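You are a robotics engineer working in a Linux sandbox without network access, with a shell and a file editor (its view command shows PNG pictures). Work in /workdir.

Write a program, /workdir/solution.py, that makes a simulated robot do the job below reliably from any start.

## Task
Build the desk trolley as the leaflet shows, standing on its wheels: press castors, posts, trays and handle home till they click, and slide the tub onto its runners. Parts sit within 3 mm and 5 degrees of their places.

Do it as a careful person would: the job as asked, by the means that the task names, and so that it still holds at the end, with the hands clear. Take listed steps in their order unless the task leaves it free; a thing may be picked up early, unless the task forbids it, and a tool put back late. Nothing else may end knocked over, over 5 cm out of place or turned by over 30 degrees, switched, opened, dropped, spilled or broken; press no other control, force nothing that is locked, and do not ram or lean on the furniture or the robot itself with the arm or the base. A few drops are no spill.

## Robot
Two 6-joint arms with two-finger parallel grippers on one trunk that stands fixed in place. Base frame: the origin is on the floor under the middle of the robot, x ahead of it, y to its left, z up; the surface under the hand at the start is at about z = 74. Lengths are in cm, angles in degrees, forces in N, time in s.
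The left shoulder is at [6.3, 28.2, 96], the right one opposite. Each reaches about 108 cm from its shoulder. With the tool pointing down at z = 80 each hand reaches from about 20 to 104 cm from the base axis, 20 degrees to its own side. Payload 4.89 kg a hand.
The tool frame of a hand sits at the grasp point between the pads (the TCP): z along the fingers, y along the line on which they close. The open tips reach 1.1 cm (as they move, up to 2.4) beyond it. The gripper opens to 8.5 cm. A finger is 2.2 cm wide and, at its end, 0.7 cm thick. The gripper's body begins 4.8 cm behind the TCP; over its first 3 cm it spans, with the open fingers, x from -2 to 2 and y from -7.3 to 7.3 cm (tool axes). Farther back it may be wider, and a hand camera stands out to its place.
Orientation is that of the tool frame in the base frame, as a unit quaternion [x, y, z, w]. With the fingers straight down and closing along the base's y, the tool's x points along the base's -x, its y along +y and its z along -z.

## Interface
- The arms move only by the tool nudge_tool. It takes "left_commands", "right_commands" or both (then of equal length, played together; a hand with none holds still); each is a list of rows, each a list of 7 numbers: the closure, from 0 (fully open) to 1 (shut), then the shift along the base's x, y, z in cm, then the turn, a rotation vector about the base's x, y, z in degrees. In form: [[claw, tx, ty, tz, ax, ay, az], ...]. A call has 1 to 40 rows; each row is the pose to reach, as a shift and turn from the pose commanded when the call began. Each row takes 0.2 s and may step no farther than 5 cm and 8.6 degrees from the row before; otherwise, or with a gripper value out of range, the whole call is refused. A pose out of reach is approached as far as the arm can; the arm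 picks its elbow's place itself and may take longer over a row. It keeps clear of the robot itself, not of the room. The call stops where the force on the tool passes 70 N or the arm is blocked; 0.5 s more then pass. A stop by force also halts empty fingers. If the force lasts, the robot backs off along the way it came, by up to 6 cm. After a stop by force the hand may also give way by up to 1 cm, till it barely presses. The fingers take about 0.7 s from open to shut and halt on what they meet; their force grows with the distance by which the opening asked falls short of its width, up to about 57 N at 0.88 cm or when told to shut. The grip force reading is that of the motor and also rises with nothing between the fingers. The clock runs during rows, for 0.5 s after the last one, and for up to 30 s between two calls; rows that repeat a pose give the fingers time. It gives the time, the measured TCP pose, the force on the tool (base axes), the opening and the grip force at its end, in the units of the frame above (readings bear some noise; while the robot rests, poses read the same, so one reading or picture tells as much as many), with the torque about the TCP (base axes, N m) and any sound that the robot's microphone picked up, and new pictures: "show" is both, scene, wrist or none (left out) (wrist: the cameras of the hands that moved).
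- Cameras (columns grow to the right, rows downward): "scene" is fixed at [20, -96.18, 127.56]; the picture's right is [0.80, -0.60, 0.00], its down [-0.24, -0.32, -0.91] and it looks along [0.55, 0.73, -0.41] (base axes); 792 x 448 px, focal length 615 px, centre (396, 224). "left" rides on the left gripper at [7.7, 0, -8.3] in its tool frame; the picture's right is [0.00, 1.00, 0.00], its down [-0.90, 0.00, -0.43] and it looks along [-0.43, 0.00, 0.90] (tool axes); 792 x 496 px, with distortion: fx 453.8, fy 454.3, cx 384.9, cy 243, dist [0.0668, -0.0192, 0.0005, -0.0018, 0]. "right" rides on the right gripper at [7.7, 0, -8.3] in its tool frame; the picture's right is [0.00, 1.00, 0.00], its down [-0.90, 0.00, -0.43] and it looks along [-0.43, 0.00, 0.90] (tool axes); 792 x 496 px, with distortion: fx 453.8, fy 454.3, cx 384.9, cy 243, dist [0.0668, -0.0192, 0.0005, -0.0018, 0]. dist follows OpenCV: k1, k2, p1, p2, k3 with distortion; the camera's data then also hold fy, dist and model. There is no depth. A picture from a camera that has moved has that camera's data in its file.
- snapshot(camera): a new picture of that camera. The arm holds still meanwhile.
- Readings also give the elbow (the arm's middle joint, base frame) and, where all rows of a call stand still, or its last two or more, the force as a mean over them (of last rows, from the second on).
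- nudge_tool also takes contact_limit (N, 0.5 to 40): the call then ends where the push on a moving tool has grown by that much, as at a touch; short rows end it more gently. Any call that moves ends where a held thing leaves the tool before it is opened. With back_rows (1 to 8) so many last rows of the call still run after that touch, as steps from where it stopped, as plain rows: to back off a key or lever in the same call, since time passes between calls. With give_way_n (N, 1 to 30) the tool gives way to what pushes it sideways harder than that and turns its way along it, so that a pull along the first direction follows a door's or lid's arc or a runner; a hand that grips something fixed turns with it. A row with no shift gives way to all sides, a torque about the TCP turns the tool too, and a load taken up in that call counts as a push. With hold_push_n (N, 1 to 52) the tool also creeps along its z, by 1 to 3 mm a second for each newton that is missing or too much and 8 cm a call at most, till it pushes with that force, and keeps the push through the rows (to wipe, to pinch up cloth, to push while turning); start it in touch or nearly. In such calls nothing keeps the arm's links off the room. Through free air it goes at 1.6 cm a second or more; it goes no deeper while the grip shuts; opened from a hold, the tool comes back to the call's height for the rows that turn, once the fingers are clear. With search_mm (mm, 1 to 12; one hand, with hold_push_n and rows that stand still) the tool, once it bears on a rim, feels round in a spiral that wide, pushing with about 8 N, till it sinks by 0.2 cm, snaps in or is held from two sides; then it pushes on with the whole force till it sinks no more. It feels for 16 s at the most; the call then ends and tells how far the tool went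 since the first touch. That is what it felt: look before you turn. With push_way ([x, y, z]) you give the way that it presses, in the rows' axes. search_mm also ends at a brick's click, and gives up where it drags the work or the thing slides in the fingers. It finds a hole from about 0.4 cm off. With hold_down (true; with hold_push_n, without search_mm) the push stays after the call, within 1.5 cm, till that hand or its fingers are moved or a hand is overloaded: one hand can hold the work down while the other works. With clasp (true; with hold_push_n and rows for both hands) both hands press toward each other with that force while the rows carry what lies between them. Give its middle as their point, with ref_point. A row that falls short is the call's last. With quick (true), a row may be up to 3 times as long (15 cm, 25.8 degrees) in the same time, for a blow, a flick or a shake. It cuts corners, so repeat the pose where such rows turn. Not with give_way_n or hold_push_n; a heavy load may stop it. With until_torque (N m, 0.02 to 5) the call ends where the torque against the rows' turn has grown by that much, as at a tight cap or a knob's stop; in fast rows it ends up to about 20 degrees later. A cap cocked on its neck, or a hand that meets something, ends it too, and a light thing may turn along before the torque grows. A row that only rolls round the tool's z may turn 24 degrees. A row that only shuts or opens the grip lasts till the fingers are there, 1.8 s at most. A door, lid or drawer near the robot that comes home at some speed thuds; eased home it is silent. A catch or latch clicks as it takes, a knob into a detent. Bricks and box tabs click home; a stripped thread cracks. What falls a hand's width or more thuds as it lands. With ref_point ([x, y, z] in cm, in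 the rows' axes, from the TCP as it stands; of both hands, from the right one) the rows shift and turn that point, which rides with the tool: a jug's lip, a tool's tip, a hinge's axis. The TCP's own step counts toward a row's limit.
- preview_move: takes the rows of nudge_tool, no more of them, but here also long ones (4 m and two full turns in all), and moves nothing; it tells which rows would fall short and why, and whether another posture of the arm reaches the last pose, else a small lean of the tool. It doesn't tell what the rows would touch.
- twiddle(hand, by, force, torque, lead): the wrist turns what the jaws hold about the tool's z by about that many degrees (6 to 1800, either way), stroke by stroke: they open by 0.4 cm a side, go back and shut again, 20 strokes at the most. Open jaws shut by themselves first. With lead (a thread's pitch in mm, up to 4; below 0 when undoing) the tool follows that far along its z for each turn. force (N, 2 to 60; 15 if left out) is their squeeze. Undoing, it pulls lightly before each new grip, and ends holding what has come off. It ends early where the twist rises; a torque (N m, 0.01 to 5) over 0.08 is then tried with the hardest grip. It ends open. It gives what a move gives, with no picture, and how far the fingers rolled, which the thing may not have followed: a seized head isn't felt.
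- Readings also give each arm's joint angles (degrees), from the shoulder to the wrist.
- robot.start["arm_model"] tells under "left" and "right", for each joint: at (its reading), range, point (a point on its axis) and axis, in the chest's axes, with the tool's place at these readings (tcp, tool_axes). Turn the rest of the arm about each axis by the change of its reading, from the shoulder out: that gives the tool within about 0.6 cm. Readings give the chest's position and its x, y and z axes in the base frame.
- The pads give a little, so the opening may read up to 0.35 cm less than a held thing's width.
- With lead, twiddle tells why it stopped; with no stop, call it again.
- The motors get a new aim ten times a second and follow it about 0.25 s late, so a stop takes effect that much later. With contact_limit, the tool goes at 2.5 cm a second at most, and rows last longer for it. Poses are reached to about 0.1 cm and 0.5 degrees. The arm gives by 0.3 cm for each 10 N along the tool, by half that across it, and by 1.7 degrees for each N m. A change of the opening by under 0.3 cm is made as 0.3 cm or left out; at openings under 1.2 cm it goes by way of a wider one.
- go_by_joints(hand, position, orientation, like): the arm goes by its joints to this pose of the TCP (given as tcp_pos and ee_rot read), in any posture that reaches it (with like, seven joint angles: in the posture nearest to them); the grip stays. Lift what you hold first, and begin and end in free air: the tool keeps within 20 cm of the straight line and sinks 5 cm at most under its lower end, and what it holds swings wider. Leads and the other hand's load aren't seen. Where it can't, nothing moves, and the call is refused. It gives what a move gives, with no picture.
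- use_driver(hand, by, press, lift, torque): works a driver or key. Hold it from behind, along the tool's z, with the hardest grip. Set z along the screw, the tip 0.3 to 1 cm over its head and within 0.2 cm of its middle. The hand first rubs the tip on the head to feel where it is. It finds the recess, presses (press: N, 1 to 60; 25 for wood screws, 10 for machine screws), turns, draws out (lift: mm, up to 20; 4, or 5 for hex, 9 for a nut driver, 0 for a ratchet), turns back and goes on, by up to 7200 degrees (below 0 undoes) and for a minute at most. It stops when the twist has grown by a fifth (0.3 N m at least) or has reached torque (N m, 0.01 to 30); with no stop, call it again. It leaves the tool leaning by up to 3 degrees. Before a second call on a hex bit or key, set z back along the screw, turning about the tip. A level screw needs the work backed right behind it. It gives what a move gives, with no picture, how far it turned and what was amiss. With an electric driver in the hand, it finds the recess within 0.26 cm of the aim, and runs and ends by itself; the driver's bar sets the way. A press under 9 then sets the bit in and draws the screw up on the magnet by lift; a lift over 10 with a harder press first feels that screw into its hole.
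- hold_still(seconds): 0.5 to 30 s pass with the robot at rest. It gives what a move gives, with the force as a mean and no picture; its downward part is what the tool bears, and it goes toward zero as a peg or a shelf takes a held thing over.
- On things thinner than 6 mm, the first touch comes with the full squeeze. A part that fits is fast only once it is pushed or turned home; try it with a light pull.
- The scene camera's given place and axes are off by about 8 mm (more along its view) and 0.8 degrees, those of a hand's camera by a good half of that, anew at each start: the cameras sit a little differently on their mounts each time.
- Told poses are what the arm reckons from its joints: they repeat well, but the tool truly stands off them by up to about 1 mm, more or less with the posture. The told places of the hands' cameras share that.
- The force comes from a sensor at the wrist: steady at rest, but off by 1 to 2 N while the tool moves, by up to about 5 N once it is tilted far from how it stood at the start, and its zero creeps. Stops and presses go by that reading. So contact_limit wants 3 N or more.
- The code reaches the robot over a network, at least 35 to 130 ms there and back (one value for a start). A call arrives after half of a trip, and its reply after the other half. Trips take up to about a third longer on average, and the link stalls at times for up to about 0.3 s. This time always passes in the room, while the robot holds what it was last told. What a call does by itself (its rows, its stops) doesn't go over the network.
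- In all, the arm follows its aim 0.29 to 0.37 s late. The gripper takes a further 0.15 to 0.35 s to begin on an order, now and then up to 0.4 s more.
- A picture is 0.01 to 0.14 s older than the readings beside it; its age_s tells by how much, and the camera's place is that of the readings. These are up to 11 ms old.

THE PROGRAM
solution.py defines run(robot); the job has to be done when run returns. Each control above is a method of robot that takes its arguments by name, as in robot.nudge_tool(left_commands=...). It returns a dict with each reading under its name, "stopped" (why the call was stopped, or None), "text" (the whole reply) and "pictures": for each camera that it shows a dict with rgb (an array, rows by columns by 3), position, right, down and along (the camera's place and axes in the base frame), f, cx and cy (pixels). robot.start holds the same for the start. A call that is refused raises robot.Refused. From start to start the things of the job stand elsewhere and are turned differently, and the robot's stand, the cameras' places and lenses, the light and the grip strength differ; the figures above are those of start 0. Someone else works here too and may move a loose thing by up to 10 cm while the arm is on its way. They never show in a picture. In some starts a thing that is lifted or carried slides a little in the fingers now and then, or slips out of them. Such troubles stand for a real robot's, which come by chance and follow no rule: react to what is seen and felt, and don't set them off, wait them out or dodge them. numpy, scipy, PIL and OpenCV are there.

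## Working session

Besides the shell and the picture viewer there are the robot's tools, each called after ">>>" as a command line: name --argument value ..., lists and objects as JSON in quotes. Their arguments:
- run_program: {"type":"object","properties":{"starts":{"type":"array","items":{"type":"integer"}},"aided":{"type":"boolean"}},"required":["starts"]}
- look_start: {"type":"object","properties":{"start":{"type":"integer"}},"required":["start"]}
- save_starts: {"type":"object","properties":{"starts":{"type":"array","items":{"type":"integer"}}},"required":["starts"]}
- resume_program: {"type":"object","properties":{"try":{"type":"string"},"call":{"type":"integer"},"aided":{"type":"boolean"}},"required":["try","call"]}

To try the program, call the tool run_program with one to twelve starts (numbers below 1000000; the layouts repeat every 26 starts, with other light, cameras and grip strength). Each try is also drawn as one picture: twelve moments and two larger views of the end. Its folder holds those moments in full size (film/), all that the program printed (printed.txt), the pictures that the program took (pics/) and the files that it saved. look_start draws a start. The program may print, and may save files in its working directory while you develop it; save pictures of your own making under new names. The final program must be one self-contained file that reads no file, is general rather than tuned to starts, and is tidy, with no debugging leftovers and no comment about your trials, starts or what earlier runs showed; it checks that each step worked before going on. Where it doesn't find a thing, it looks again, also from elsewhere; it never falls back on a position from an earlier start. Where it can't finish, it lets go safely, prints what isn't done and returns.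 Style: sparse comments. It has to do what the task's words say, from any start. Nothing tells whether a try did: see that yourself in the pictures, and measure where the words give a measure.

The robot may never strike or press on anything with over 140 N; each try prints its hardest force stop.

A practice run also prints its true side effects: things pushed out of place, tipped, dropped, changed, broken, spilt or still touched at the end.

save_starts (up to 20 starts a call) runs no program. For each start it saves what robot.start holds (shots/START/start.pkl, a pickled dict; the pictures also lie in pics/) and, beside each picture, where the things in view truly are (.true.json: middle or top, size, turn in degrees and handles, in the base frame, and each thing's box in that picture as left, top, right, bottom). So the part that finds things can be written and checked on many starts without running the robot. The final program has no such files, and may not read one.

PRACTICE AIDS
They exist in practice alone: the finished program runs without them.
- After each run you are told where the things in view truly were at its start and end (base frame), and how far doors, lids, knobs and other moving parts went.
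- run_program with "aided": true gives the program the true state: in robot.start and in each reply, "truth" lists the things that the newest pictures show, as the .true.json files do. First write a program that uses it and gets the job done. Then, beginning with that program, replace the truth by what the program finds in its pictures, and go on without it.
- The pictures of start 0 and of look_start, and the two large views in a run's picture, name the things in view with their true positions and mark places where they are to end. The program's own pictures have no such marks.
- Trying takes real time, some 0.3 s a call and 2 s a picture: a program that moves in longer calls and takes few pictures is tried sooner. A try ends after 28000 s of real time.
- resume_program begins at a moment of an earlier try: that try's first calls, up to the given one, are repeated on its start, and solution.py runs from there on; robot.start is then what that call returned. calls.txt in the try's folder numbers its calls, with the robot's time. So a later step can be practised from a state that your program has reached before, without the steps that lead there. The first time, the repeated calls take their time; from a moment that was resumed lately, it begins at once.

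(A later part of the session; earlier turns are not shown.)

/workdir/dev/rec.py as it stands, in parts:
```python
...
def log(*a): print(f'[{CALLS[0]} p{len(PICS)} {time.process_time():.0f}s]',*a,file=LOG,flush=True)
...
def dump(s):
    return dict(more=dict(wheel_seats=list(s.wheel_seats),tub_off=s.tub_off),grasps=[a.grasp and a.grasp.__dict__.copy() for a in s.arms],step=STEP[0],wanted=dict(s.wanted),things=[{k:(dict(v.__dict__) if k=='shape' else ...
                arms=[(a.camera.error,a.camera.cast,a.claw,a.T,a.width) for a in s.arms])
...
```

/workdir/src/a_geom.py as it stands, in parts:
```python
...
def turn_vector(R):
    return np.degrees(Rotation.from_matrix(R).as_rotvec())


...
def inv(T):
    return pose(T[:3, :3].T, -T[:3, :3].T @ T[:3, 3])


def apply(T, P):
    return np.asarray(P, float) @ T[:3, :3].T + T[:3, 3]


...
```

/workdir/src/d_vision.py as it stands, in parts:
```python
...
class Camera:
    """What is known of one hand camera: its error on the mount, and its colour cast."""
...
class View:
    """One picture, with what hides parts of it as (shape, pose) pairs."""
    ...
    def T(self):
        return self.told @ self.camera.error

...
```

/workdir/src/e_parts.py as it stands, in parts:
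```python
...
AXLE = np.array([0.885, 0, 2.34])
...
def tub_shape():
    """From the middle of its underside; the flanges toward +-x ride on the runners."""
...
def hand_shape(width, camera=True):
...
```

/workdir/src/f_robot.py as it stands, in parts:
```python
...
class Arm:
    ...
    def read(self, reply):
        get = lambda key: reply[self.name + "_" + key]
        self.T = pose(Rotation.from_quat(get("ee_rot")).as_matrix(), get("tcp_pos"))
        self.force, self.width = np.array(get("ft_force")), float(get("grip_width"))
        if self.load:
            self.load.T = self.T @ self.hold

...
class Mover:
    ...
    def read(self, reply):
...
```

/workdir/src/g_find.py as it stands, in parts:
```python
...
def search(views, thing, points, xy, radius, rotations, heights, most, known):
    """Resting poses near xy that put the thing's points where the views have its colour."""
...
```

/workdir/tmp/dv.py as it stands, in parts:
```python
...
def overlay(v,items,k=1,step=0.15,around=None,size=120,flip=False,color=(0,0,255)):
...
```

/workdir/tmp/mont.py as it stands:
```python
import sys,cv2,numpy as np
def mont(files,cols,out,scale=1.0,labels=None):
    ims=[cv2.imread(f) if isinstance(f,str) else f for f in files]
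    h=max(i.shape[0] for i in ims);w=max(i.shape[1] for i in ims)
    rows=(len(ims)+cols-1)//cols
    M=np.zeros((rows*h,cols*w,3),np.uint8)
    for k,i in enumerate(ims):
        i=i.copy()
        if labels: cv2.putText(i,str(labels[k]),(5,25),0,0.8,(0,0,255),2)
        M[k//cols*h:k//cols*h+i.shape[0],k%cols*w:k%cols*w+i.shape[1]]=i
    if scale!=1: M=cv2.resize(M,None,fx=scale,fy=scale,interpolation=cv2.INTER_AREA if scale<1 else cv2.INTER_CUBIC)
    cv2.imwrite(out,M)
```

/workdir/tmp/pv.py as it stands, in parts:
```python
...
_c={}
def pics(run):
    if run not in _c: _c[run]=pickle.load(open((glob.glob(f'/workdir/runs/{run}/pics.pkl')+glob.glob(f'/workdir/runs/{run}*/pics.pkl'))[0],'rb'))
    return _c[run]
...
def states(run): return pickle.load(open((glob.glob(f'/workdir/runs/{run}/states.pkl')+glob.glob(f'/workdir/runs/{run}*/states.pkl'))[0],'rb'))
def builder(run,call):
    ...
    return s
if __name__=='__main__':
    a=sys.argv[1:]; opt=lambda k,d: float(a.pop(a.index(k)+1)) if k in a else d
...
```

```bash
cd /workdir/tmp; grep -n 'def overlay' -A22 dv.py; sed -n 1,74p ../src/e_parts.py
```

```text
10:def overlay(v,items,k=1,step=0.15,around=None,size=120,flip=False,color=(0,0,255)):
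11-    im=cv2.resize(np.clip(v.image[...,::-1]*1.15,0,255).astype(np.uint8),None,fx=k,fy=k,interpolation=cv2.INTER_CUBIC)
12-    for sh,T in items:
13-        Ti=np.linalg.inv(T)
14-        P,_,_=sh.edges(Ti[:3,:3]@v.eye+Ti[:3,3],step)
15-        for u in v.project(P@T[:3,:3].T+T[:3,3]):
16-            x,y=int(round((u[0]+.5)*k-.5)),int(round((u[1]+.5)*k-.5))
17-            if 0<=x<im.shape[1] and 0<=y<im.shape[0]: im[y:y+1+(k>2),x:x+1+(k>2)]=color
18-    if around is not None:
19-        c=v.project(np.array([around],float))[0]*k
20-        im=cv2.getRectSubPix(im,(int(size*k),int(size*k)),(round(c[0])-.5,round(c[1])-.5))
21-    return im[::-1,::-1].copy() if flip else im
22-PAL=np.array([(0,128,0),(255,120,0),(150,255,255),(0,80,200),(0,0,0),(200,200,200)],np.uint8)
23-def fit_dims(G,make,p0,views,Ts,its=6,reach=2,fixed=(),others=()):
24-    """fit shape parameters by finite differences of edge positions"""
25-    p=dict(p0); keys=[k for k in p if k not in fixed]
26-    for it in range(its):
27-        JJ=[];rr=[];ww=[]
28-        sh=make(**p)
29-        alt=[make(**{**p,k:p[k]+0.01}) for k in keys]
30-        from scipy.spatial import cKDTree
31-        for v in views:
32-          for T in Ts:
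# ---------------------------------------------------------------- the parts

CORNERS = np.array([(9.2, 5.7, 0), (9.2, -5.7, 0), (-9.2, -5.7, 0), (-9.2, 5.7, 0)])
WALL_X, WALL_Y, WALL, RIM, FLOOR = 10.34, 6.85, 0.64, 2.6, 0.55
STUB, RUNNER = 1.32, 1.1
STEM, WHEEL, WHEEL_WIDTH = 1.1, 1.425, 2.68
AXLE = np.array([0.885, 0, 2.34])
POST, SPIGOT, TIER = 8.55, 1.15, 10.11
WHEELS_HIGH = STUB + AXLE[2] + WHEEL
BAR = np.array([2.37, 0, 4.71])
TUB_RIM, TUB_WALL, TUB_HANGS, TUB_SAG = 3.6, 5.82, 0.55, 3.0


def tray_shape(kind):
    """A tray, open side up, from the middle of its underside."""
    s = Shape().box((0.3 - WALL_X, 0.3 - WALL_Y, 0.03), (WALL_X - 0.3, WALL_Y - 0.3, FLOOR), 0)
    for k in (-1, 1):
        for out, far, along in ((k * X, WALL_X, 4.15 * Y), (k * Y, WALL_Y, 7.65 * X)):
            foot, top = far * out, (RIM - 0.03) * Z
            s.box(foot + 0.03 * (Z - out) - 1.08 * along, foot - (WALL - 0.03) * out + top - 0.03 * Z + 1.08 * along, 0)
            for edge, inward in ((foot, Z - out), (foot + top, -Z - out), (foot + top - WALL * out, out - Z)):
                s.rounded(edge - along, edge + along, inward, 0.12)
            s.line(foot - WALL * out + FLOOR * Z - along, foot - WALL * out + FLOOR * Z + along, 0.2)
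        if kind == "top":
            s.box((k * 7.1, -6.2, 0), (k * 6.8, 6.2, -RUNNER), 0.5)
            s.box((k * 6.8, -6.2, -0.8), (k * 5.98, 6.2, -RUNNER), 0.5)
    for c in CORNERS:
        s.rod(c, c + RIM * Z, 1.43, caps=(0, 0)).ring(c, Z, 1.42).ring(c + RIM * Z, Z, 1.41)
        if kind != "top" or c[0] > 0:
            s.ring(c + RIM * Z, Z, 0.8, 3)
        if kind == "base":
            s.rod(c, c - STUB * Z, 0.82, caps=(0.3, 1)).ring(c - STUB * Z, Z, 0.384, 3)
        else:
            s.ring(c, Z, 1.0, 2)
    return s


@functools.cache
def castor_shape():
    """From the seat of its collar, with the stem toward -z."""
    s = Shape().rod(-STEM * Z, 0 * Z, 0.38, 3, (1, 0)).rod(0 * Z, 0.34 * Z, 0.735, 2)
    s.rod(0.34 * Z, 1.3 * Z, 0.69, 3, (0, 0), r_end=0.6)
    s.rod(AXLE - 1.33 * Y, AXLE + 1.33 * Y, WHEEL, caps=(1.5, 1.5))
    s.rod((0.92, -1.32, 2.22), (0.92, 1.32, 2.22), 1.52, caps=(0.3, 0.3))
    return s.ring(AXLE - 1.33 * Y, Y, 0.956, 2).ring(AXLE + 1.33 * Y, Y, 0.956, 2)


@functools.cache
def post_shape():
    """From its shoulder, with the spigot toward -z."""
    s = Shape().rod(0 * Z, POST * Z, 1.01, caps=(1, 0)).rod(-SPIGOT * Z, 0 * Z, 0.8, caps=(1, 0))
    return s.ring(POST * Z, Z, 0.98).ring(POST * Z, Z, 0.8, 2)


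def about_axle(degrees):
    return swung(np.eye(4), turn(Y, degrees), AXLE)


LEG = np.array([(0, 5.7, 1.1), (0, 5.7, 2.19), (1.41, 5.7, 3.99), (2.13, 5.26, 4.53), (2.37, 4.44, 4.71)])


@functools.cache
def handle_shape():
    """From between the seats of its collars, with the pegs toward -z, leaning toward +x."""
    s = Shape().rod(LEG[-1], LEG[-1] @ MIRROR, 0.8, caps=(0, 0))
    for leg in (LEG, LEG @ MIRROR):
        seat = leg[0] * (1, 1, 0)
        s.rod(seat, leg[0], 1.02, caps=(1, 0.5)).rod(seat - 1.13 * Z, seat, 0.8, caps=(1, 0))
        for a, b in zip(leg, leg[1:]):
            s.rod(a, b, 0.8, caps=(0, 0))
    return s


@functools.cache
```

View /workdir/tmp/a.png

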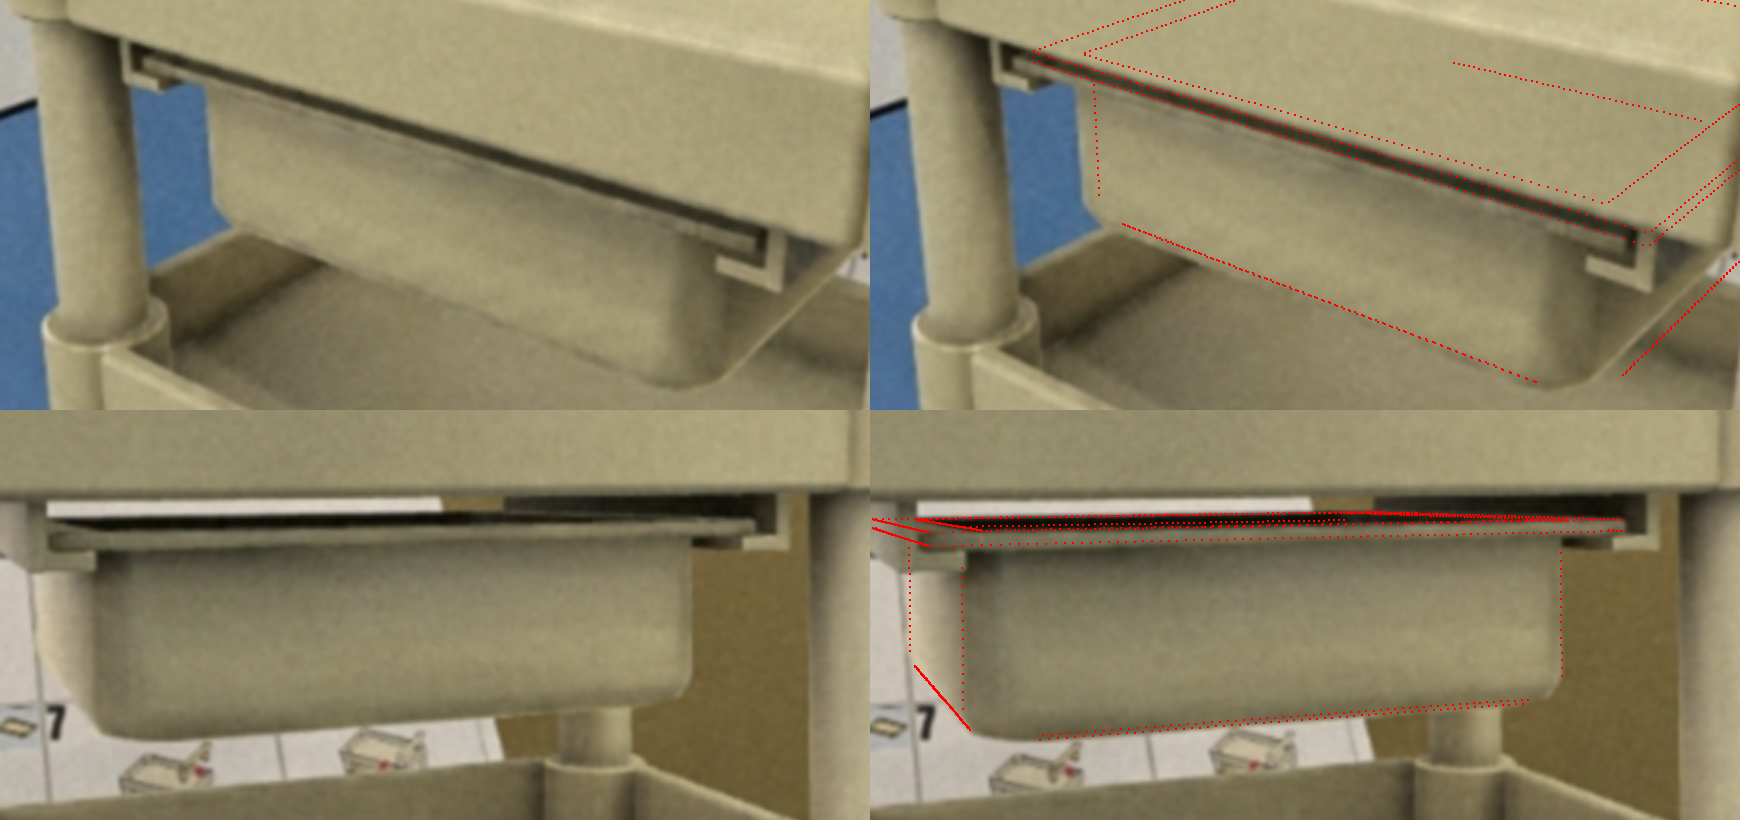

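```bash
cd /workdir; grep -A26 -m1 hang_tub runs/049_start119/log.txt | cut -c1-230; echo; grep -A22 -m1 hang_tub runs/049_start113/log.txt | cut -c1-230;  echo; grep -A22 -m1 hang_tub runs/049_start105/log.txt | cut -c1-230 | head -14
```

```text
[796 p144 166s] hang_tub
[796 p144 167s]    inspect -> tub(70.19 -52.61 73.99 y97.4 t0.0) pics [143] scores [0.67]
[804 p145 168s]    approach -> right tub(70.22 -52.55 74.02 y97.4 t0.0) G(w0.6 o3.0 c0.45) tool (75.99 -51.59 78.88 y-82.5 t175.0) pics [144] scores [0.77]
[806 p145 168s]    close -> 0.68
[809 p146 169s]    measure -> tub(70.46 -52.53 78.45 y97.5 t3.6) base(79.28 -11.19 79.12 y-86.8 t0.1) hold [-0.14  5.65  4.41]  pics [145] scores [0.81]
[821 p149 173s]    measure -> tub(63.35 -12.00 95.78 y-87.1 t0.5) base(79.24 -11.18 79.15 y-86.7 t0.1) hold [-0.05  5.63  4.04]  pics [146, 147, 148] scores [0.43, 0.66]
[824 p149 173s] steady left  
[831 p150 173s]    approach -> left base(79.34 -11.25 79.17 y-87.0 t0.1) G(w0.6 o3.0 c0.29) tool (78.60 -1.19 102.82 y3.1 t175.1) pics [149] scores [0.71]
[834 p151 173s]    close -> 0.64
[835 p152 173s]    steady -> base(79.20 -11.11 79.16 y-87.1 t0.1) pics [151] scores [0.76]
[843 p152 173s] == step 18 wall 1642
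[843 p152 173s] push_tub
[848 p154 175s] !! locate_tub the tub doesn't hang on its runners pics [152, 153] scores [0.34, 0.58]
[848 p154 175s] recover
[885 p166 179s]    take_stock -> base(79.25 -11.23 79.19 y-87.2 t0.1) hanging tub(74.05 -11.37 95.24 y-87.1 t0.1) 3 0
[885 p166 179s] push_tub
[889 p168 180s] !! locate_tub the tub doesn't hang on its runners pics [166, 167] scores [0.25, 0.59]
[889 p168 180s] recover
[919 p180 184s]    take_stock -> base(79.28 -11.21 79.15 y-87.2 t0.1) hanging tub(74.06 -11.51 95.26 y-87.2 t0.1) 3 0
[919 p180 184s] push_tub
[923 p182 186s] !! locate_tub the tub doesn't hang on its runners pics [180, 181] scores [0.23, 0.6]
[923 p182 186s] recover
[956 p194 190s]    take_stock -> base(79.26 -11.23 79.15 y-87.3 t0.1) hanging tub(74.09 -11.47 95.23 y-87.2 t0.1) 3 0
[956 p194 190s] push_tub
[960 p196 191s] !! locate_tub the tub doesn't hang on its runners pics [194, 195] scores [0.27, 0.59]
[960 p196 191s] recover
[991 p208 195s]    take_stock -> base(79.25 -11.23 79.20 y-87.3 t0.1) hanging tub(74.07 -11.51 95.22 y-87.3 t0.1) 3 0

[761 p121 143s] hang_tub
[761 p121 145s]    inspect -> tub(65.48 -45.85 73.98 y58.0 t0.0) pics [120] scores [0.67]
[769 p122 146s]    approach -> right tub(65.45 -45.86 73.96 y57.9 t0.0) G(w0.6 o3.0 c0.32) tool (60.18 -43.10 78.77 y-122.0 t169.7) pics [121] scores [0.75]
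[771 p122 146s]    close -> 0.67
[774 p123 147s]    measure -> tub(65.10 -46.02 77.89 y58.0 t3.0) base(74.16 -7.26 79.08 y-90.2 t0.1) hold [ 0.73 -5.71  4.82]  pics [122] scores [0.57]
[784 p126 150s]    measure -> tub(58.12 -6.74 95.06 y90.2 t3.1) base(74.24 -7.24 79.08 y-90.3 t0.1) hold [ 0.37 -5.59  5.16]  pics [123, 124, 125] scores [0.66, 0.74]
[787 p126 150s] steady left  
[795 p127 150s]    approach -> left base(74.23 -7.26 79.09 y-90.4 t0.0) G(w0.6 o3.0 c0.29) tool (74.48 2.77 102.91 y179.5 t175.0) pics [126] scores [0.71]
[798 p128 151s]    close -> 0.64
[799 p129 151s]    steady -> base(74.22 -7.21 79.08 y-90.2 t0.1) pics [128] scores [0.8]
[803 p129 151s]    STOP row 7 (right hand): touch; the  [55.85, -7.66, 100.21] [0.2, 0.0, -1.2]
[814 p132 154s]    measure -> tub(58.35 -7.65 95.41 y89.8 t0.9) base(74.29 -7.16 79.16 y-90.3 t0.1) hold [ 0.84 -5.53  5.11]  pics [129, 130, 131] scores [0.69, 0.73]
[823 p135 157s]    measure -> tub(59.53 -6.88 95.10 y89.5 t0.8) base(74.34 -7.14 79.07 y-90.2 t0.2) hold [ 0.64 -5.48  5.54]  pics [132, 133, 134] scores [0.61, 0.71]
[826 p135 157s] steady left  
[834 p136 158s]    approach -> left base(74.21 -7.23 79.10 y-90.6 t0.3) G(w0.6 o3.0 c0.29) tool (74.65 2.80 102.74 y179.6 t174.7) pics [135] scores [0.76]
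[837 p137 158s]    close -> 0.64
[838 p138 158s]    steady -> base(74.35 -7.18 79.07 y-90.1 t0.1) pics [137] scores [0.74]
[842 p138 158s]    STOP row 5 (right hand): touch; the  [55.57, -7.31, 100.51] [0.6, 0.0, -1.4]
[853 p141 161s]    measure -> tub(58.36 -7.07 95.85 y89.8 t0.7) base(74.51 -7.14 79.20 y-89.7 t0.1) hold [ 0.49 -5.52  5.11]  pics [138, 139, 140] scores [0.69, 0.75]
[856 p141 161s] steady left  
[864 p142 162s]    approach -> left base(74.41 -7.09 79.18 y-90.1 t0.3) G(w0.6 o3.0 c0.29) tool (74.76 2.86 102.91 y-179.9 t175.0) pics [141] scores [0.75]
[867 p143 162s]    close -> 0.64
[868 p144 162s]    steady -> base(74.53 -7.14 79.20 y-89.6 t0.1) pics [143] scores [0.76]

[744 p125 126s] hang_tub
[744 p125 128s]    inspect -> tub(78.88 -61.00 74.00 y1.2 t0.0) pics [124] scores [0.72]
[753 p126 129s]    approach -> right tub(78.88 -60.96 74.01 y1.0 t0.1) G(w0.6 o3.0 c0.65) tool (81.52 -66.78 78.91 y1.2 t169.7) pics [125] scores [0.78]
[755 p126 129s]    close -> 0.68
[758 p127 129s]    measure -> tub(78.62 -61.23 77.63 y1.1 t3.1) base(83.84 -11.78 79.20 y-90.5 t0.1) hold [-1.8  -5.64  5.67]  pics [126] scores [0.68]
[771 p130 133s]    measure -> tub(67.93 -11.98 95.61 y-90.6 t3.7) base(83.85 -11.83 79.20 y-90.4 t0.1) hold [-1.4  -5.59  5.55]  pics [127, 128, 129] scores [0.47, 0.72]
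[780 p133 136s]    measure -> tub(69.10 -11.78 95.46 y-90.7 t1.2) base(83.87 -11.63 79.20 y-90.5 t0.1) hold [-1.32 -5.5   5.62]  pics [130, 131, 132] scores [0.61, 0.67]
[783 p133 136s] steady left  
[790 p134 137s]    approach -> left base(83.86 -11.81 79.18 y-90.4 t0.1) G(w0.6 o3.0 c0.45) tool (82.85 -1.70 103.11 y179.5 t155.0) pics [133] scores [0.59]
[793 p135 137s]    close -> 0.65
[794 p136 137s]    steady -> base(83.87 -11.63 79.21 y-90.6 t0.1) pics [135] scores [0.42]
[796 p136 137s]    STOP row 7 (right hand): touch; the  [65.44, -13.94, 100.15] [0.7, 0.3, -1.1]
[806 p139 140s]    measure -> tub(68.00 -11.47 95.56 y-90.8 t0.6) base(83.93 -11.66 79.21 y-90.5 t0.1) hold [-1.35 -5.54  5.6 ]  pics [136, 137, 138] scores [0.69, 0.69]
[809 p139 140s] steady left  
```

```bash
cd /workdir/tmp; python3 pv.py 049_start119 146 147 148 152 -k 1 -c 2
```

```text
(no output)
```

View /workdir/tmp/a.png

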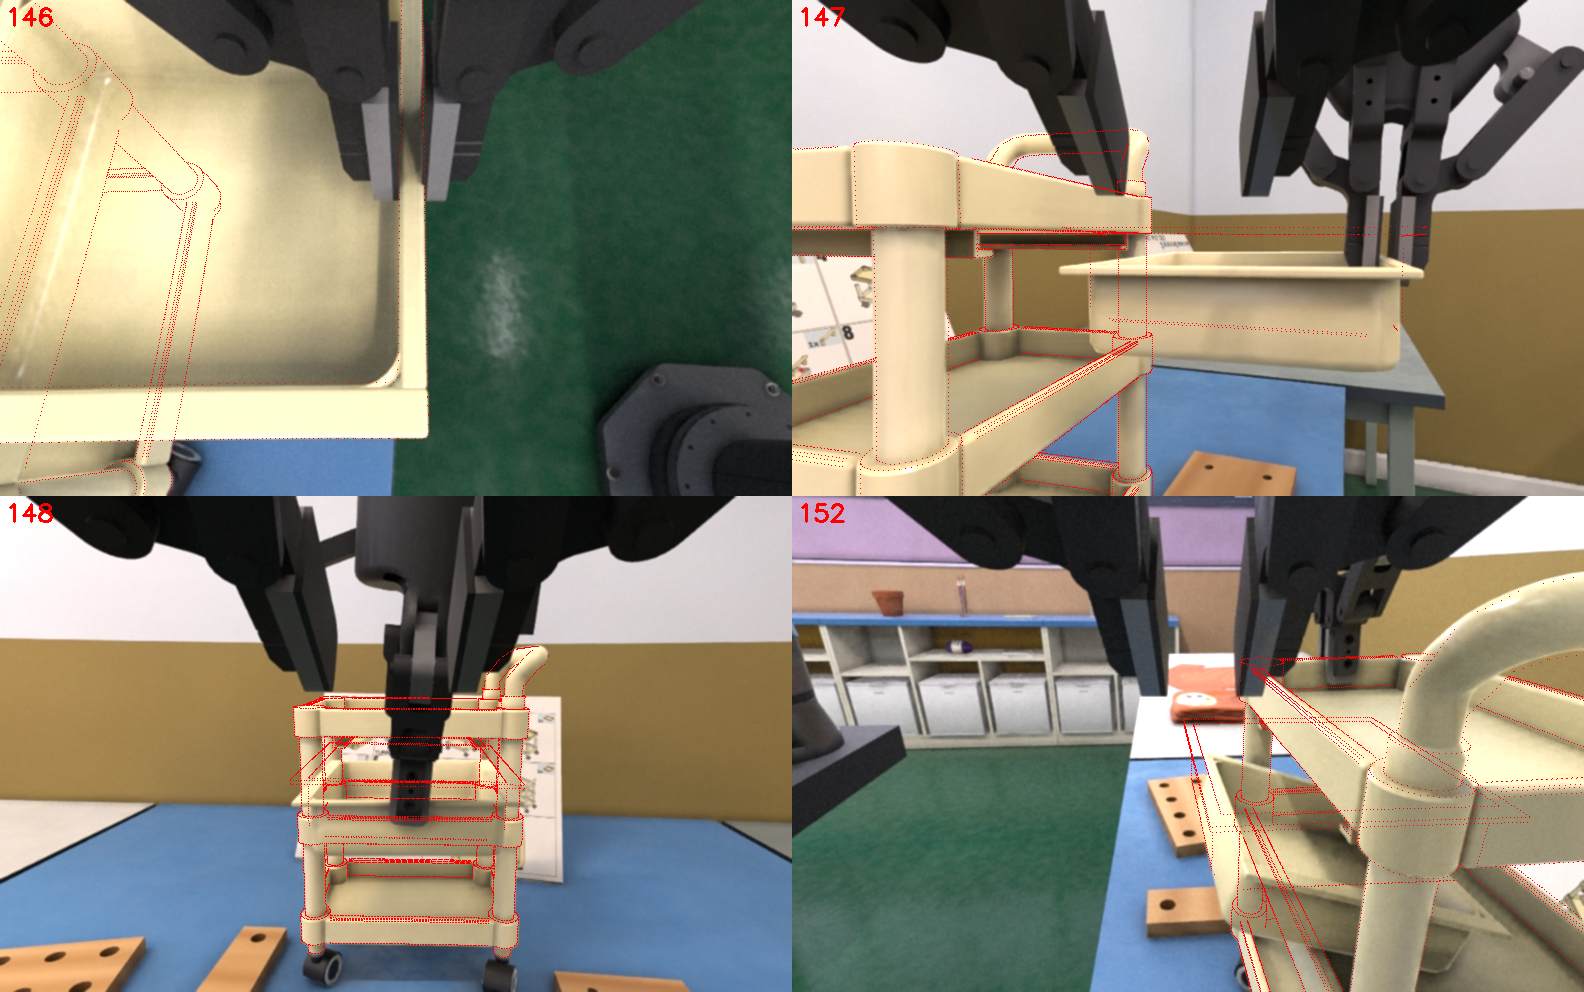

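```bash
cd /workdir; sed -n '108,180p' runs/049_start106/log.txt | cut -c1-330; cd tmp; python3 pv.py 049_start106 100 113 114 115 116 117 120 121 122 -raw -c 3 -s 0.7
```

```text
[434 p75 94s]    measure -> shelf(83.94 -22.77 92.37 y89.7 t0.4) base(83.83 -22.91 79.12 y89.5 t0.2) hold [-1.52  6.52  4.7 ]  pics [72, 73, 74] scores [0.62, 0.7]
[438 p75 94s]    dip [ 0.08 -0.02  0.82] [-0.1 -0.3  3.4]
[439 p75 94s]    insert -> [ 0.09 -0.02  0.45] [-0.4 -0.3  5.1] tool (77.42 -19.44 93.25 y88.9 t154.5)
[439 p75 94s]    relax (77.42 -19.44 93.25 y88.9 t154.5) [-0.4 -0.3  5.1] False
[450 p77 96s]    check_seated -> (-0.02 -0.07 0.56 y-0.6 t2.3) pics [75, 76] scores [0.62, 0.65]
[450 p77 96s] poke shelf(84.10 -22.89 89.82 y89.2 t2.3) [0.   0.   0.55]
[457 p78 96s]    approach -> right shelf(84.10 -22.91 89.72 y89.6 t2.4) G(w0.0 o0.0 c0.00) tool (84.10 -23.08 93.27 y-90.3 t177.6) pics [77] scores [0.7]
[469 p78 96s]    relax (84.40 -22.94 92.41 y-90.3 t176.8) [-2.1  1.4 56.4] False
[471 p78 96s] !! poke the shelf didn't click home pics [77] scores [0.7]
[471 p78 96s] recover
[499 p90 102s]    take_stock -> base(84.43 -22.75 79.16 y89.7 t0.0) shelf(84.45 -22.80 89.73 y89.4 t2.4) top(95.12 -53.01 75.10 y89.9 t0.0) tub(73.89 -60.92 74.00 y110.5 t0.0) handle(80.71 -6.85 75.50 y109.5 t51.0) 3 4
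[499 p90 102s] mount_tray shelf 1
[499 p90 102s]    inspect -> shelf(84.45 -22.80 89.73 y89.4 t2.4) pics [89, 78, 80, 84] scores [0.83]
[506 p91 103s]    approach -> right shelf(84.50 -22.80 89.69 y89.4 t2.4) G(w0.6 o3.0 c0.29) tool (77.90 -22.66 93.14 y-90.6 t177.4) pics [90] scores [0.73]
[508 p91 103s]    close -> 0.63
[518 p94 105s]    measure -> shelf(84.49 -22.79 92.63 y-89.8 t0.6) base(84.47 -22.73 79.10 y89.5 t0.1) hold [-0.06 -6.49  3.44]  pics [91, 92, 93] scores [0.67, 0.66]
[522 p94 105s]    dip [0.02 0.01 0.7 ] [-0.7 -0.9  1.3]
[523 p94 105s]    insert -> [0.04 0.   0.19] [-0.3  0.2  0.1] tool (90.99 -23.02 92.82 y89.8 t174.8)
[523 p94 105s]    relax (90.99 -23.02 92.82 y89.8 t174.8) [-0.3  0.2  0.1] False
[531 p96 107s]    check_seated -> (0.03 0.09 0.10 y0.0 t0.2) pics [94, 95] scores [0.64, 0.73]
[531 p96 107s] poke shelf(84.49 -22.75 89.33 y-90.3 t0.2) [0.   0.   0.55]
[540 p97 108s]    approach -> right shelf(84.46 -22.78 89.33 y-90.1 t0.2) G(w0.0 o0.0 c0.00) tool (84.48 -22.76 92.98 y90.2 t179.6) pics [96] scores [0.76]
[547 p97 108s]    heard: snap
[547 p97 108s]    relax (84.59 -22.75 91.95 y90.1 t179.6) [-0.4  0.6 24.7] True
[549 p97 108s] == step 11 wall 1063
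[549 p97 108s] mount_post [-9.2 -5.7  0. ] 1
[549 p97 108s]    inspect -> post(69.54 5.60 75.79 y0.0 t0.0) pics [96] scores [0.76]
[558 p98 108s]    approach -> right post(69.64 5.62 75.78 y0.0 t0.1) G(w2.0 o3.6 c0.17) tool (69.64 5.67 83.15 y-14.7 t159.7) pics [97] scores [0.83]
[560 p98 108s]    close -> 1.96
[569 p100 110s]    measure -> post(90.21 -31.90 95.14 y-90.0 t0.6) base(84.62 -22.77 79.08 y89.8 t0.0) hold [ 2.52 -0.05  6.79]  pics [98, 99] scores [0.73, 0.66]
[573 p100 110s]    dip [0.08 0.05 0.31] [-0.6 -0.7  0.3]
[573 p100 110s]    insert -> [0.08 0.05 0.31] [-0.6 -0.7  0.3] tool (90.37 -32.01 99.33 y-105.7 t158.9)
[578 p100 110s]    heard: snap
[578 p100 110s]    relax (90.39 -32.08 99.02 y-105.4 t159.0) [-0.2 -0.3 25. ] True
[581 p100 110s] == step 12 wall 1110
[581 p100 110s] mount_post [-9.2  5.7  0. ] 1
[581 p100 110s]    inspect -> post(75.37 10.10 75.79 y0.2 t0.0) pics [98, 99] scores [0.73, 0.66]
[586 p101 111s] !! approach the post is not where it was pics [100] scores [0.84]
[586 p101 111s] recover
[612 p113 116s]    take_stock -> base(84.75 -22.85 79.08 y90.1 t0.1) top(95.12 -53.00 75.10 y89.9 t0.0) tub(73.91 -60.91 74.00 y110.6 t0.0) handle(80.72 -6.84 75.50 y109.5 t51.0) 3 3
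[612 p113 116s] mount_post [-9.2  5.7  0. ] 1
[612 p113 116s]    inspect -> post(75.37 10.13 75.79 y0.2 t0.0) pics [105, 106, 112, 102] scores [0.83]
[620 p114 116s]    approach -> right post(75.36 10.13 75.76 y0.2 t0.0) G(w2.0 o3.6 c0.17) tool (75.41 10.05 83.10 y120.2 t160.0) pics [113] scores [0.84]
[622 p114 116s]    close -> 1.96
[625 p114 116s]    STOP row 5 (right hand): the held th [74.62, 2.02, 102.4] [0.5, -1.1, -1.8]
[625 p114 116s]    travel right (75.37 10.13 87.11 y120.3 t160.0) -> (79.05 -31.94 102.45 y-90.0 t160.1) [0.63 3.  ] other (46.04 45.96 103.97 y170.0 t170.0)
[625 p114 116s] !! insert the post slipped out of the fingers pics [113] scores [0.84]
[625 p114 116s] recover
[626 p114 116s]    heard: thud
[654 p126 121s]    take_stock -> base(84.75 -22.84 79.05 y90.1 t0.0) top(95.12 -53.00 75.10 y89.9 t0.0) tub(73.92 -60.92 74.00 y110.5 t0.0) handle(80.72 -6.83 75.50 y109.5 t51.0) 3 2
[654 p126 121s] mount_post [-9.2  5.7  0. ] 1
[654 p126 121s]    inspect -> post(76.25 20.10 75.79 y0.2 t0.0) pics [119, 118, 125, 115] scores [0.81]
[662 p127 121s]    approach -> right post(76.30 20.08 75.75 y0.2 t0.1) G(w2.0 o3.6 c0.17) tool (76.34 20.04 83.10 y164.8 t160.3) pics [126] scores [0.84]
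[664 p127 121s]    close -> 1.96
[672 p129 123s]    measure -> post(79.11 -32.03 95.08 y104.9 t0.7) base(84.74 -22.83 79.09 y90.0 t0.0) hold [ 2.49 -0.01  6.92]  pics [127, 128] scores [0.66, 0.74]
[676 p129 123s]    dip [-0.03  0.09  0.58] [-0.3  0.   5.7]
[676 p129 123s]    insert -> [-0.03  0.09  0.58] [-0.3  0.   5.7] tool (79.06 -31.88 99.74 y-90.0 t160.7)
[679 p129 123s]    heard: snap
[679 p129 123s]    relax (79.18 -31.91 99.14 y-89.9 t160.6) [ 0.4  1.  13.7] True
[682 p129 123s] == step 13 wall 1245
[682 p129 123s] mount_post [ 9.2 -5.7  0. ] 1
[682 p129 123s]    inspect -> post(70.88 20.58 75.79 y-0.0 t0.0) pics [127, 128] scores [0.66, 0.74]
[690 p130 124s]    approach -> right post(70.89 20.63 75.73 y-0.0 t0.1) G(w2.0 o3.6 c0.17) tool (70.82 20.66 83.12 y-60.0 t160.3) pics [129] scores [0.84]
[692 p130 124s]    close -> 1.96
[701 p132 125s]    measure -> post(90.43 -13.61 95.18 y-150.2 t0.2) base(84.74 -22.85 79.11 y90.4 t0.1) hold [2.56 0.11 6.81]  pics [130, 131] scores [0.75, 0.71]
[705 p132 125s]    dip [ 0.04 -0.06  0.25] [ 0.1  0.5 -0.8]
[705 p132 125s]    insert -> [ 0.04 -0.06  0.25] [ 0.1  0.5 -0.8] tool (90.54 -13.68 99.33 y150.8 t160.6)
[708 p132 125s]    heard: snap
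[708 p132 125s]    relax (90.53 -13.60 99.10 y150.6 t160.2) [ 0.1 -0.2 12.4] True
[711 p132 125s] == step 14 wall 1293
[711 p132 125s] mount_post [9.2 5.7 0. ] 1
[711 p132 125s] !! fetch no post is in view pics [130, 131] scores [0.75, 0.71]
[711 p132 125s] recover
```

View /workdir/tmp/a.png

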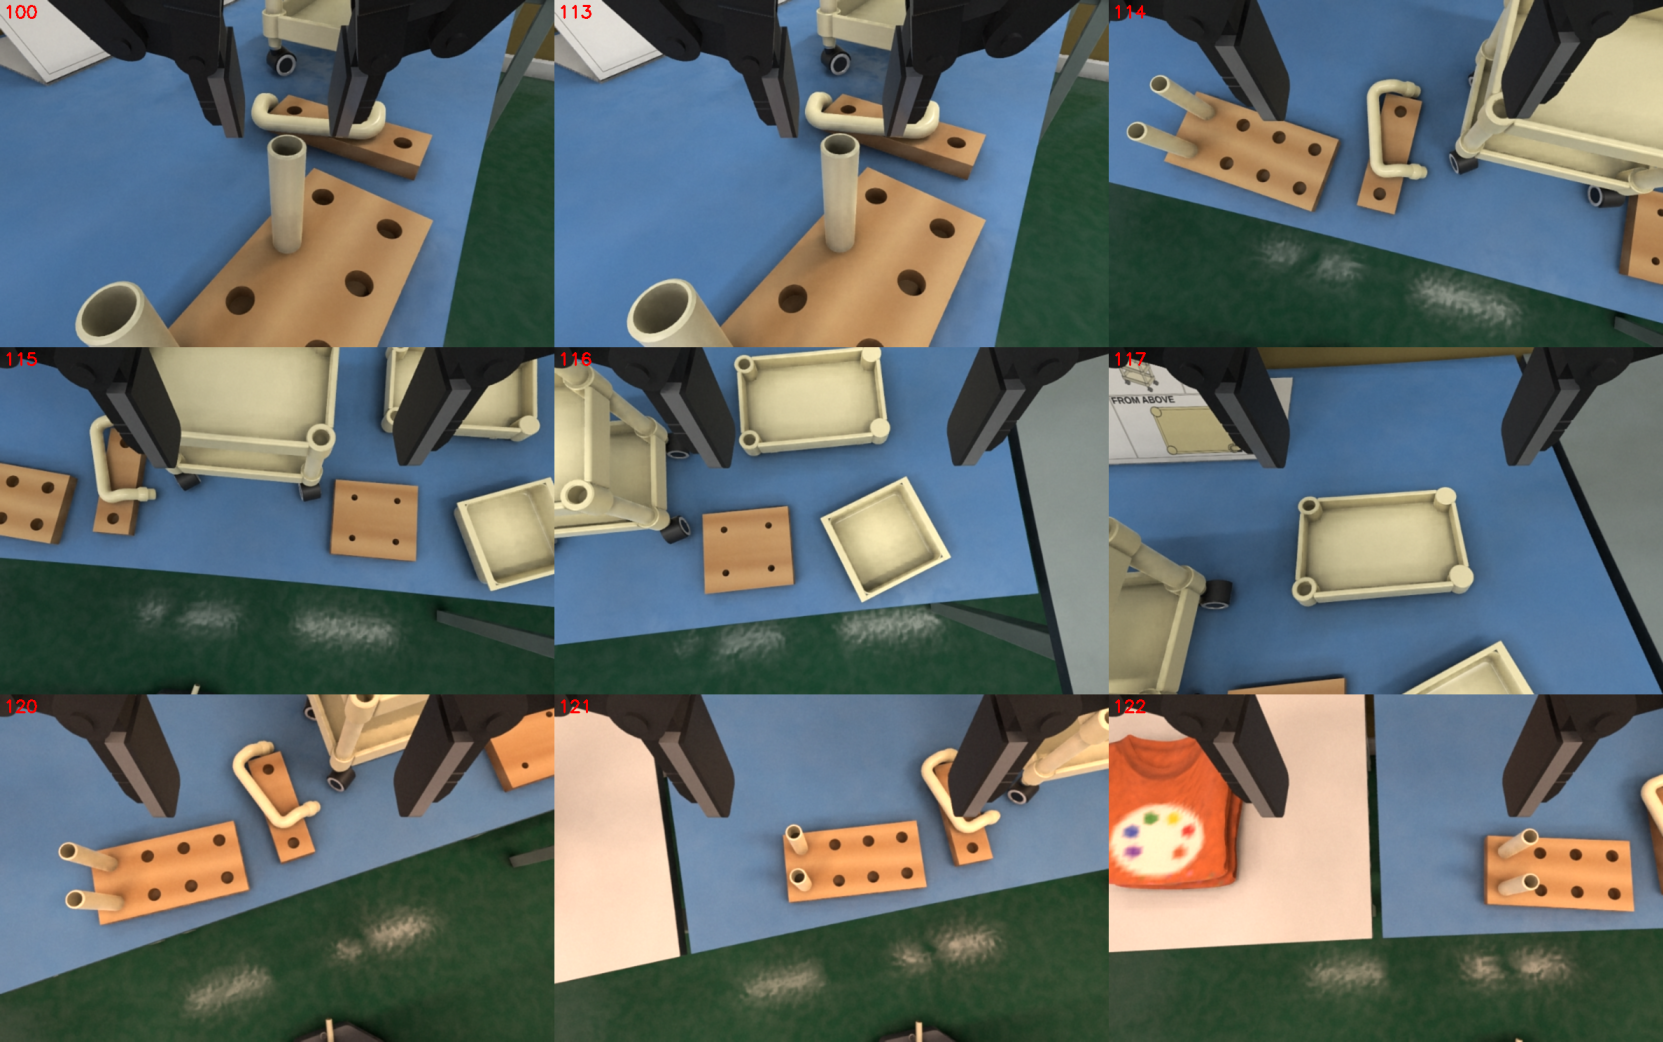

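```bash
cd /workdir/tmp; cat > s5.py <<'E'
from pv import *
import re,pv
for run in sorted(glob.glob('/workdir/runs/'+sys.argv[1]+'*')):
    r=os.path.basename(run); out=[]
    for l in open(run+'/log.txt'):
        m=re.search(r'measure -> (\w+)\(([-\d.]+) ([-\d.]+) ([-\d.]+) .*pics \[([\d, ]+)\] scores \[([\d., ]+)\]',l)
        if not m: continue
        name=m[1]; p=np.array([float(m[k]) for k in (2,3,4)]); ns=eval('['+m[5]+']'); sc=eval('['+m[6]+']'); d=pics(r)[ns[0]]
        T0=min((T for n,T in d['things'] if n==name),key=lambda T:np.linalg.norm(T[:3,3]-p))
        fs=[T for s,T,_ in d['fits']]; T1=min(fs,key=lambda T:np.linalg.norm(T[:3,3]-p))
        tool=d['T'][d['cam']]; piv=AXLE if name=='castor' else apply(inv(T0),apply(tool,1.2*Z))
        dd=tool[:3,:3].T@(apply(T1,piv)-apply(T0,piv)); rot=tool[:3,:3].T@turn_vector(T1[:3,:3]@T0[:3,:3].T)
        if np.linalg.norm(dd)>0.3 or sc[0]<0.55 or (name!='castor' and np.linalg.norm(rot)>2.5): out.append(f'   {name} p{ns[0]} d{dd.round(2)} rot{rot.round(1)} {sc}')
    print(r); print('\n'.join(out)); pv._c.clear()
E
python3 s5.py 049; python3 s5.py 047 | grep -v '^$'
```

```text
049_start105
   tub p126 d[-0.11  0.04  0.12] rot[ 0.6 -2.8 -0.3] [0.68]
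   tub p127 d[ 0.08 -0.04 -0.37] rot[-1.6  3.6  0.3] [0.47, 0.72]
049_start106

049_start107
   tub p122 d[ 0.27  0.04 -0.14] rot[-1.3  0.3 -0.2] [0.62, 0.71]
049_start108

049_start110
   post p80 d[ 0.04 -0.08  0.14] rot[-0.7  2.8 -0.4] [0.52, 0.59]
   top p123 d[-0.28  0.08  0.15] rot[-0.2  0.  -0.1] [0.65, 0.63]
   handle p136 d[-0.02 -0.01  0.08] rot[ 1.   0.7 -0.4] [0.54, 0.63]
   tub p146 d[-0.08  0.03  0.22] rot[ 1.  -2.5 -0.2] [0.66]
   tub p147 d[ 0.09  0.05 -0.33] rot[-1.   2.3  0.1] [0.63, 0.69]
049_start111
   shelf p111 d[-0.07  0.04  0.32] rot[ 0.1 -0.5  0.5] [0.82, 0.7]
   tub p154 d[ 0.15 -0.01 -0.27] rot[-0.8  1.   0.1] [0.72, 0.72]
049_start113
   post p71 d[-0.09  0.1   0.3 ] rot[0.5 0.5 0.5] [0.78, 0.68]
   handle p106 d[ 0.16  0.03 -0.34] rot[-0.5 -4.  -0.3] [0.65]
   handle p109 d[0.   0.03 0.02] rot[ 3.8 -0.5  0.2] [0.57, 0.67]
   tub p122 d[ 0.13  0.05 -0.22] rot[ 1.5  2.1 -0.5] [0.57]
   tub p123 d[-0.22  0.04  0.17] rot[-1.6 -2.2 -0. ] [0.66, 0.74]
   tub p129 d[ 0.44  0.02 -0.15] rot[-0.9  0.4  0.2] [0.69, 0.73]
   tub p132 d[-0.16  0.02  0.37] rot[-0.5 -0.6  0. ] [0.61, 0.71]
   tub p138 d[-0.16  0.02 -0.36] rot[0.6 0.3 0.1] [0.69, 0.75]
049_start114
   tub p132 d[-0.17  0.06  0.27] rot[ 1.6 -1.2 -0.4] [0.65]
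   tub p133 d[ 0.11 -0.1  -0.13] rot[-0.1  2.2 -0. ] [0.51, 0.65]
   tub p139 d[-0.16  0.01 -0.29] rot[-2.6 -1.2  0.5] [0.64, 0.68]
049_start118
   post p97 d[-0.32 -0.09  0.19] rot[-0.4  2.4 -0.4] [0.49, 0.54]
   tub p140 d[ 0.35  0.01 -0.04] rot[-0.1 -0.2 -0.1] [0.7, 0.67]
049_start119
   tub p145 d[ 0.05  0.06 -0.87] rot[ 0.   0.7 -0.1] [0.81]
   tub p146 d[ 0.03 -0.06 -0.34] rot[-0.3  0.6 -0. ] [0.43, 0.66]
049_start123
   handle p141 d[ 0.08  0.08 -0.23] rot[-3.7 -1.2 -0.1] [0.5, 0.62]
   handle p144 d[-0.04  0.03  0.09] rot[-2.9  0.4 -0.2] [0.68, 0.6]
   tub p154 d[-0.24  0.02  0.2 ] rot[ 1.2 -1.8  0.3] [0.68]
   tub p161 d[ 0.25 -0.   -0.18] rot[-2.   1.9 -0.3] [0.61, 0.69]
   tub p167 d[-0.16  0.05  0.38] rot[ 0.2 -0.4  0.2] [0.64, 0.74]
049_start128

047_start21
047_start25
   handle p146 d[ 0.02  0.06 -0.05] rot[-3.6  0.1 -0.4] [0.6, 0.64]
   tub p160 d[ 0.05  0.04 -0.16] rot[-2.4  1.8  0.8] [0.61, 0.74]
   tub p163 d[-0.01 -0.02  0.01] rot[-0.6 -0.7 -0.2] [0.54, 0.67]
047_start4
   castor p42 d[-0.08  0.02 -0.07] rot[ 0.6 11.3  0.6] [0.52, 0.6]
047_start5
   tub p127 d[-0.31 -0.01 -0.15] rot[ 0.8  2.1 -0.4] [0.42]
   tub p128 d[ 0.11  0.02 -0.07] rot[-1.1 -1.2  0.2] [0.48, 0.74]
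   tub p134 d[ 0.12 -0.01  0.06] rot[-0.5 -1.5  0.1] [0.51, 0.73]
047_start8
   tub p134 d[-0.08 -0.01  0.32] rot[ 0.3  0.3 -0. ] [0.56, 0.68]
047_start9
```

```bash
cd /workdir/tmp; cat > tb.py <<'E'
"""tub benchmark cases"""
from pv import *
import re,pv
def cases(pats=('047','049')):
    out=[]
    for run in sorted(sum((glob.glob('/workdir/runs/'+p+'*') for p in pats),[])):
        r=os.path.basename(run); txt=open(run+'/log.txt').read()
        if 'hang_tub' not in txt: continue
        st=states(r); key=max(k for k in st if isinstance(k,int) and st[k]['wanted']['tub']==1); b=builder(r,key)
        part=txt[txt.index('hang_tub'):]; hold=None; ms=[]; ls=[]
        for l in part.split('\n'):
            m=re.search(r'(measure|locate_tub).*pics \[([\d, ]+)\]',l)
            if not m: continue
            ns=eval('['+m[2]+']'); ds=[pics(r)[n] for n in ns]
            if m[1]=='measure' and len(ns)==1: hold=inv(ds[0]['T'][ds[0]['cam']])@[T for n,T in ds[0]['things'] if n=='tub'][0]
            else: (ms if m[1]=='measure' else ls).append([{k:v for k,v in d.items()} for d in ds])
        out.append(dict(run=r,hold=hold,ms=ms,ls=ls,shape=b.trolley.shape.__dict__)); pv._c.clear()
    return out
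def mkview(d):
    p=dict(d['pic']); p['rgb']=cv2.imdecode(p['rgb'],1); h=d['cam']; o='left' if h=='right' else 'right'
    cam=Camera(); cam.error=d['err']; cam.cast=d.get('cast')
    v=View(p,cam,[(hand_shape(round(max(d['w'][h],0),1),False),d['T'][h]),(hand_shape(round(max(d['w'][o],0),1)),d['T'][o])]); v.d=d; return v
if __name__=='__main__':
    c=cases(); pickle.dump(c,open('tubcases.pkl','wb')); print([(k['run'],len(k['ms']),len(k['ls'])) for k in c])
E
python3 tb.py; cat > tb2.py <<'E'
from tb import *
C=pickle.load(open('tubcases.pkl','rb')); ims=[]
for c in C:
    if c['run'][9:] in sys.argv[1:]:
        ds=c['ms'][0]; T=ds[0]['T'][ds[0]['cam']]@c['hold']
        for d in ds:
            v=mkview(d); ims.append(overlay(v,[(tub_shape(),T)],1.5,0.2,apply(T,2*Z),420,flip=True)[100:-100])
mont(ims,3,'a.png',1)
E
python3 tb2.py 105 113 119
```

```text
[('047_start21', 1, 2), ('047_start25', 2, 2), ('047_start5', 3, 2), ('047_start8', 3, 2), ('049_start105', 3, 7), ('049_start107', 2, 2), ('049_start108', 3, 2), ('049_start110', 2, 2), ('049_start111', 1, 2), ('049_start113', 4, 4), ('049_start114', 3, 2), ('049_start118', 3, 2), ('049_start119', 1, 6), ('049_start123', 4, 2)]
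```

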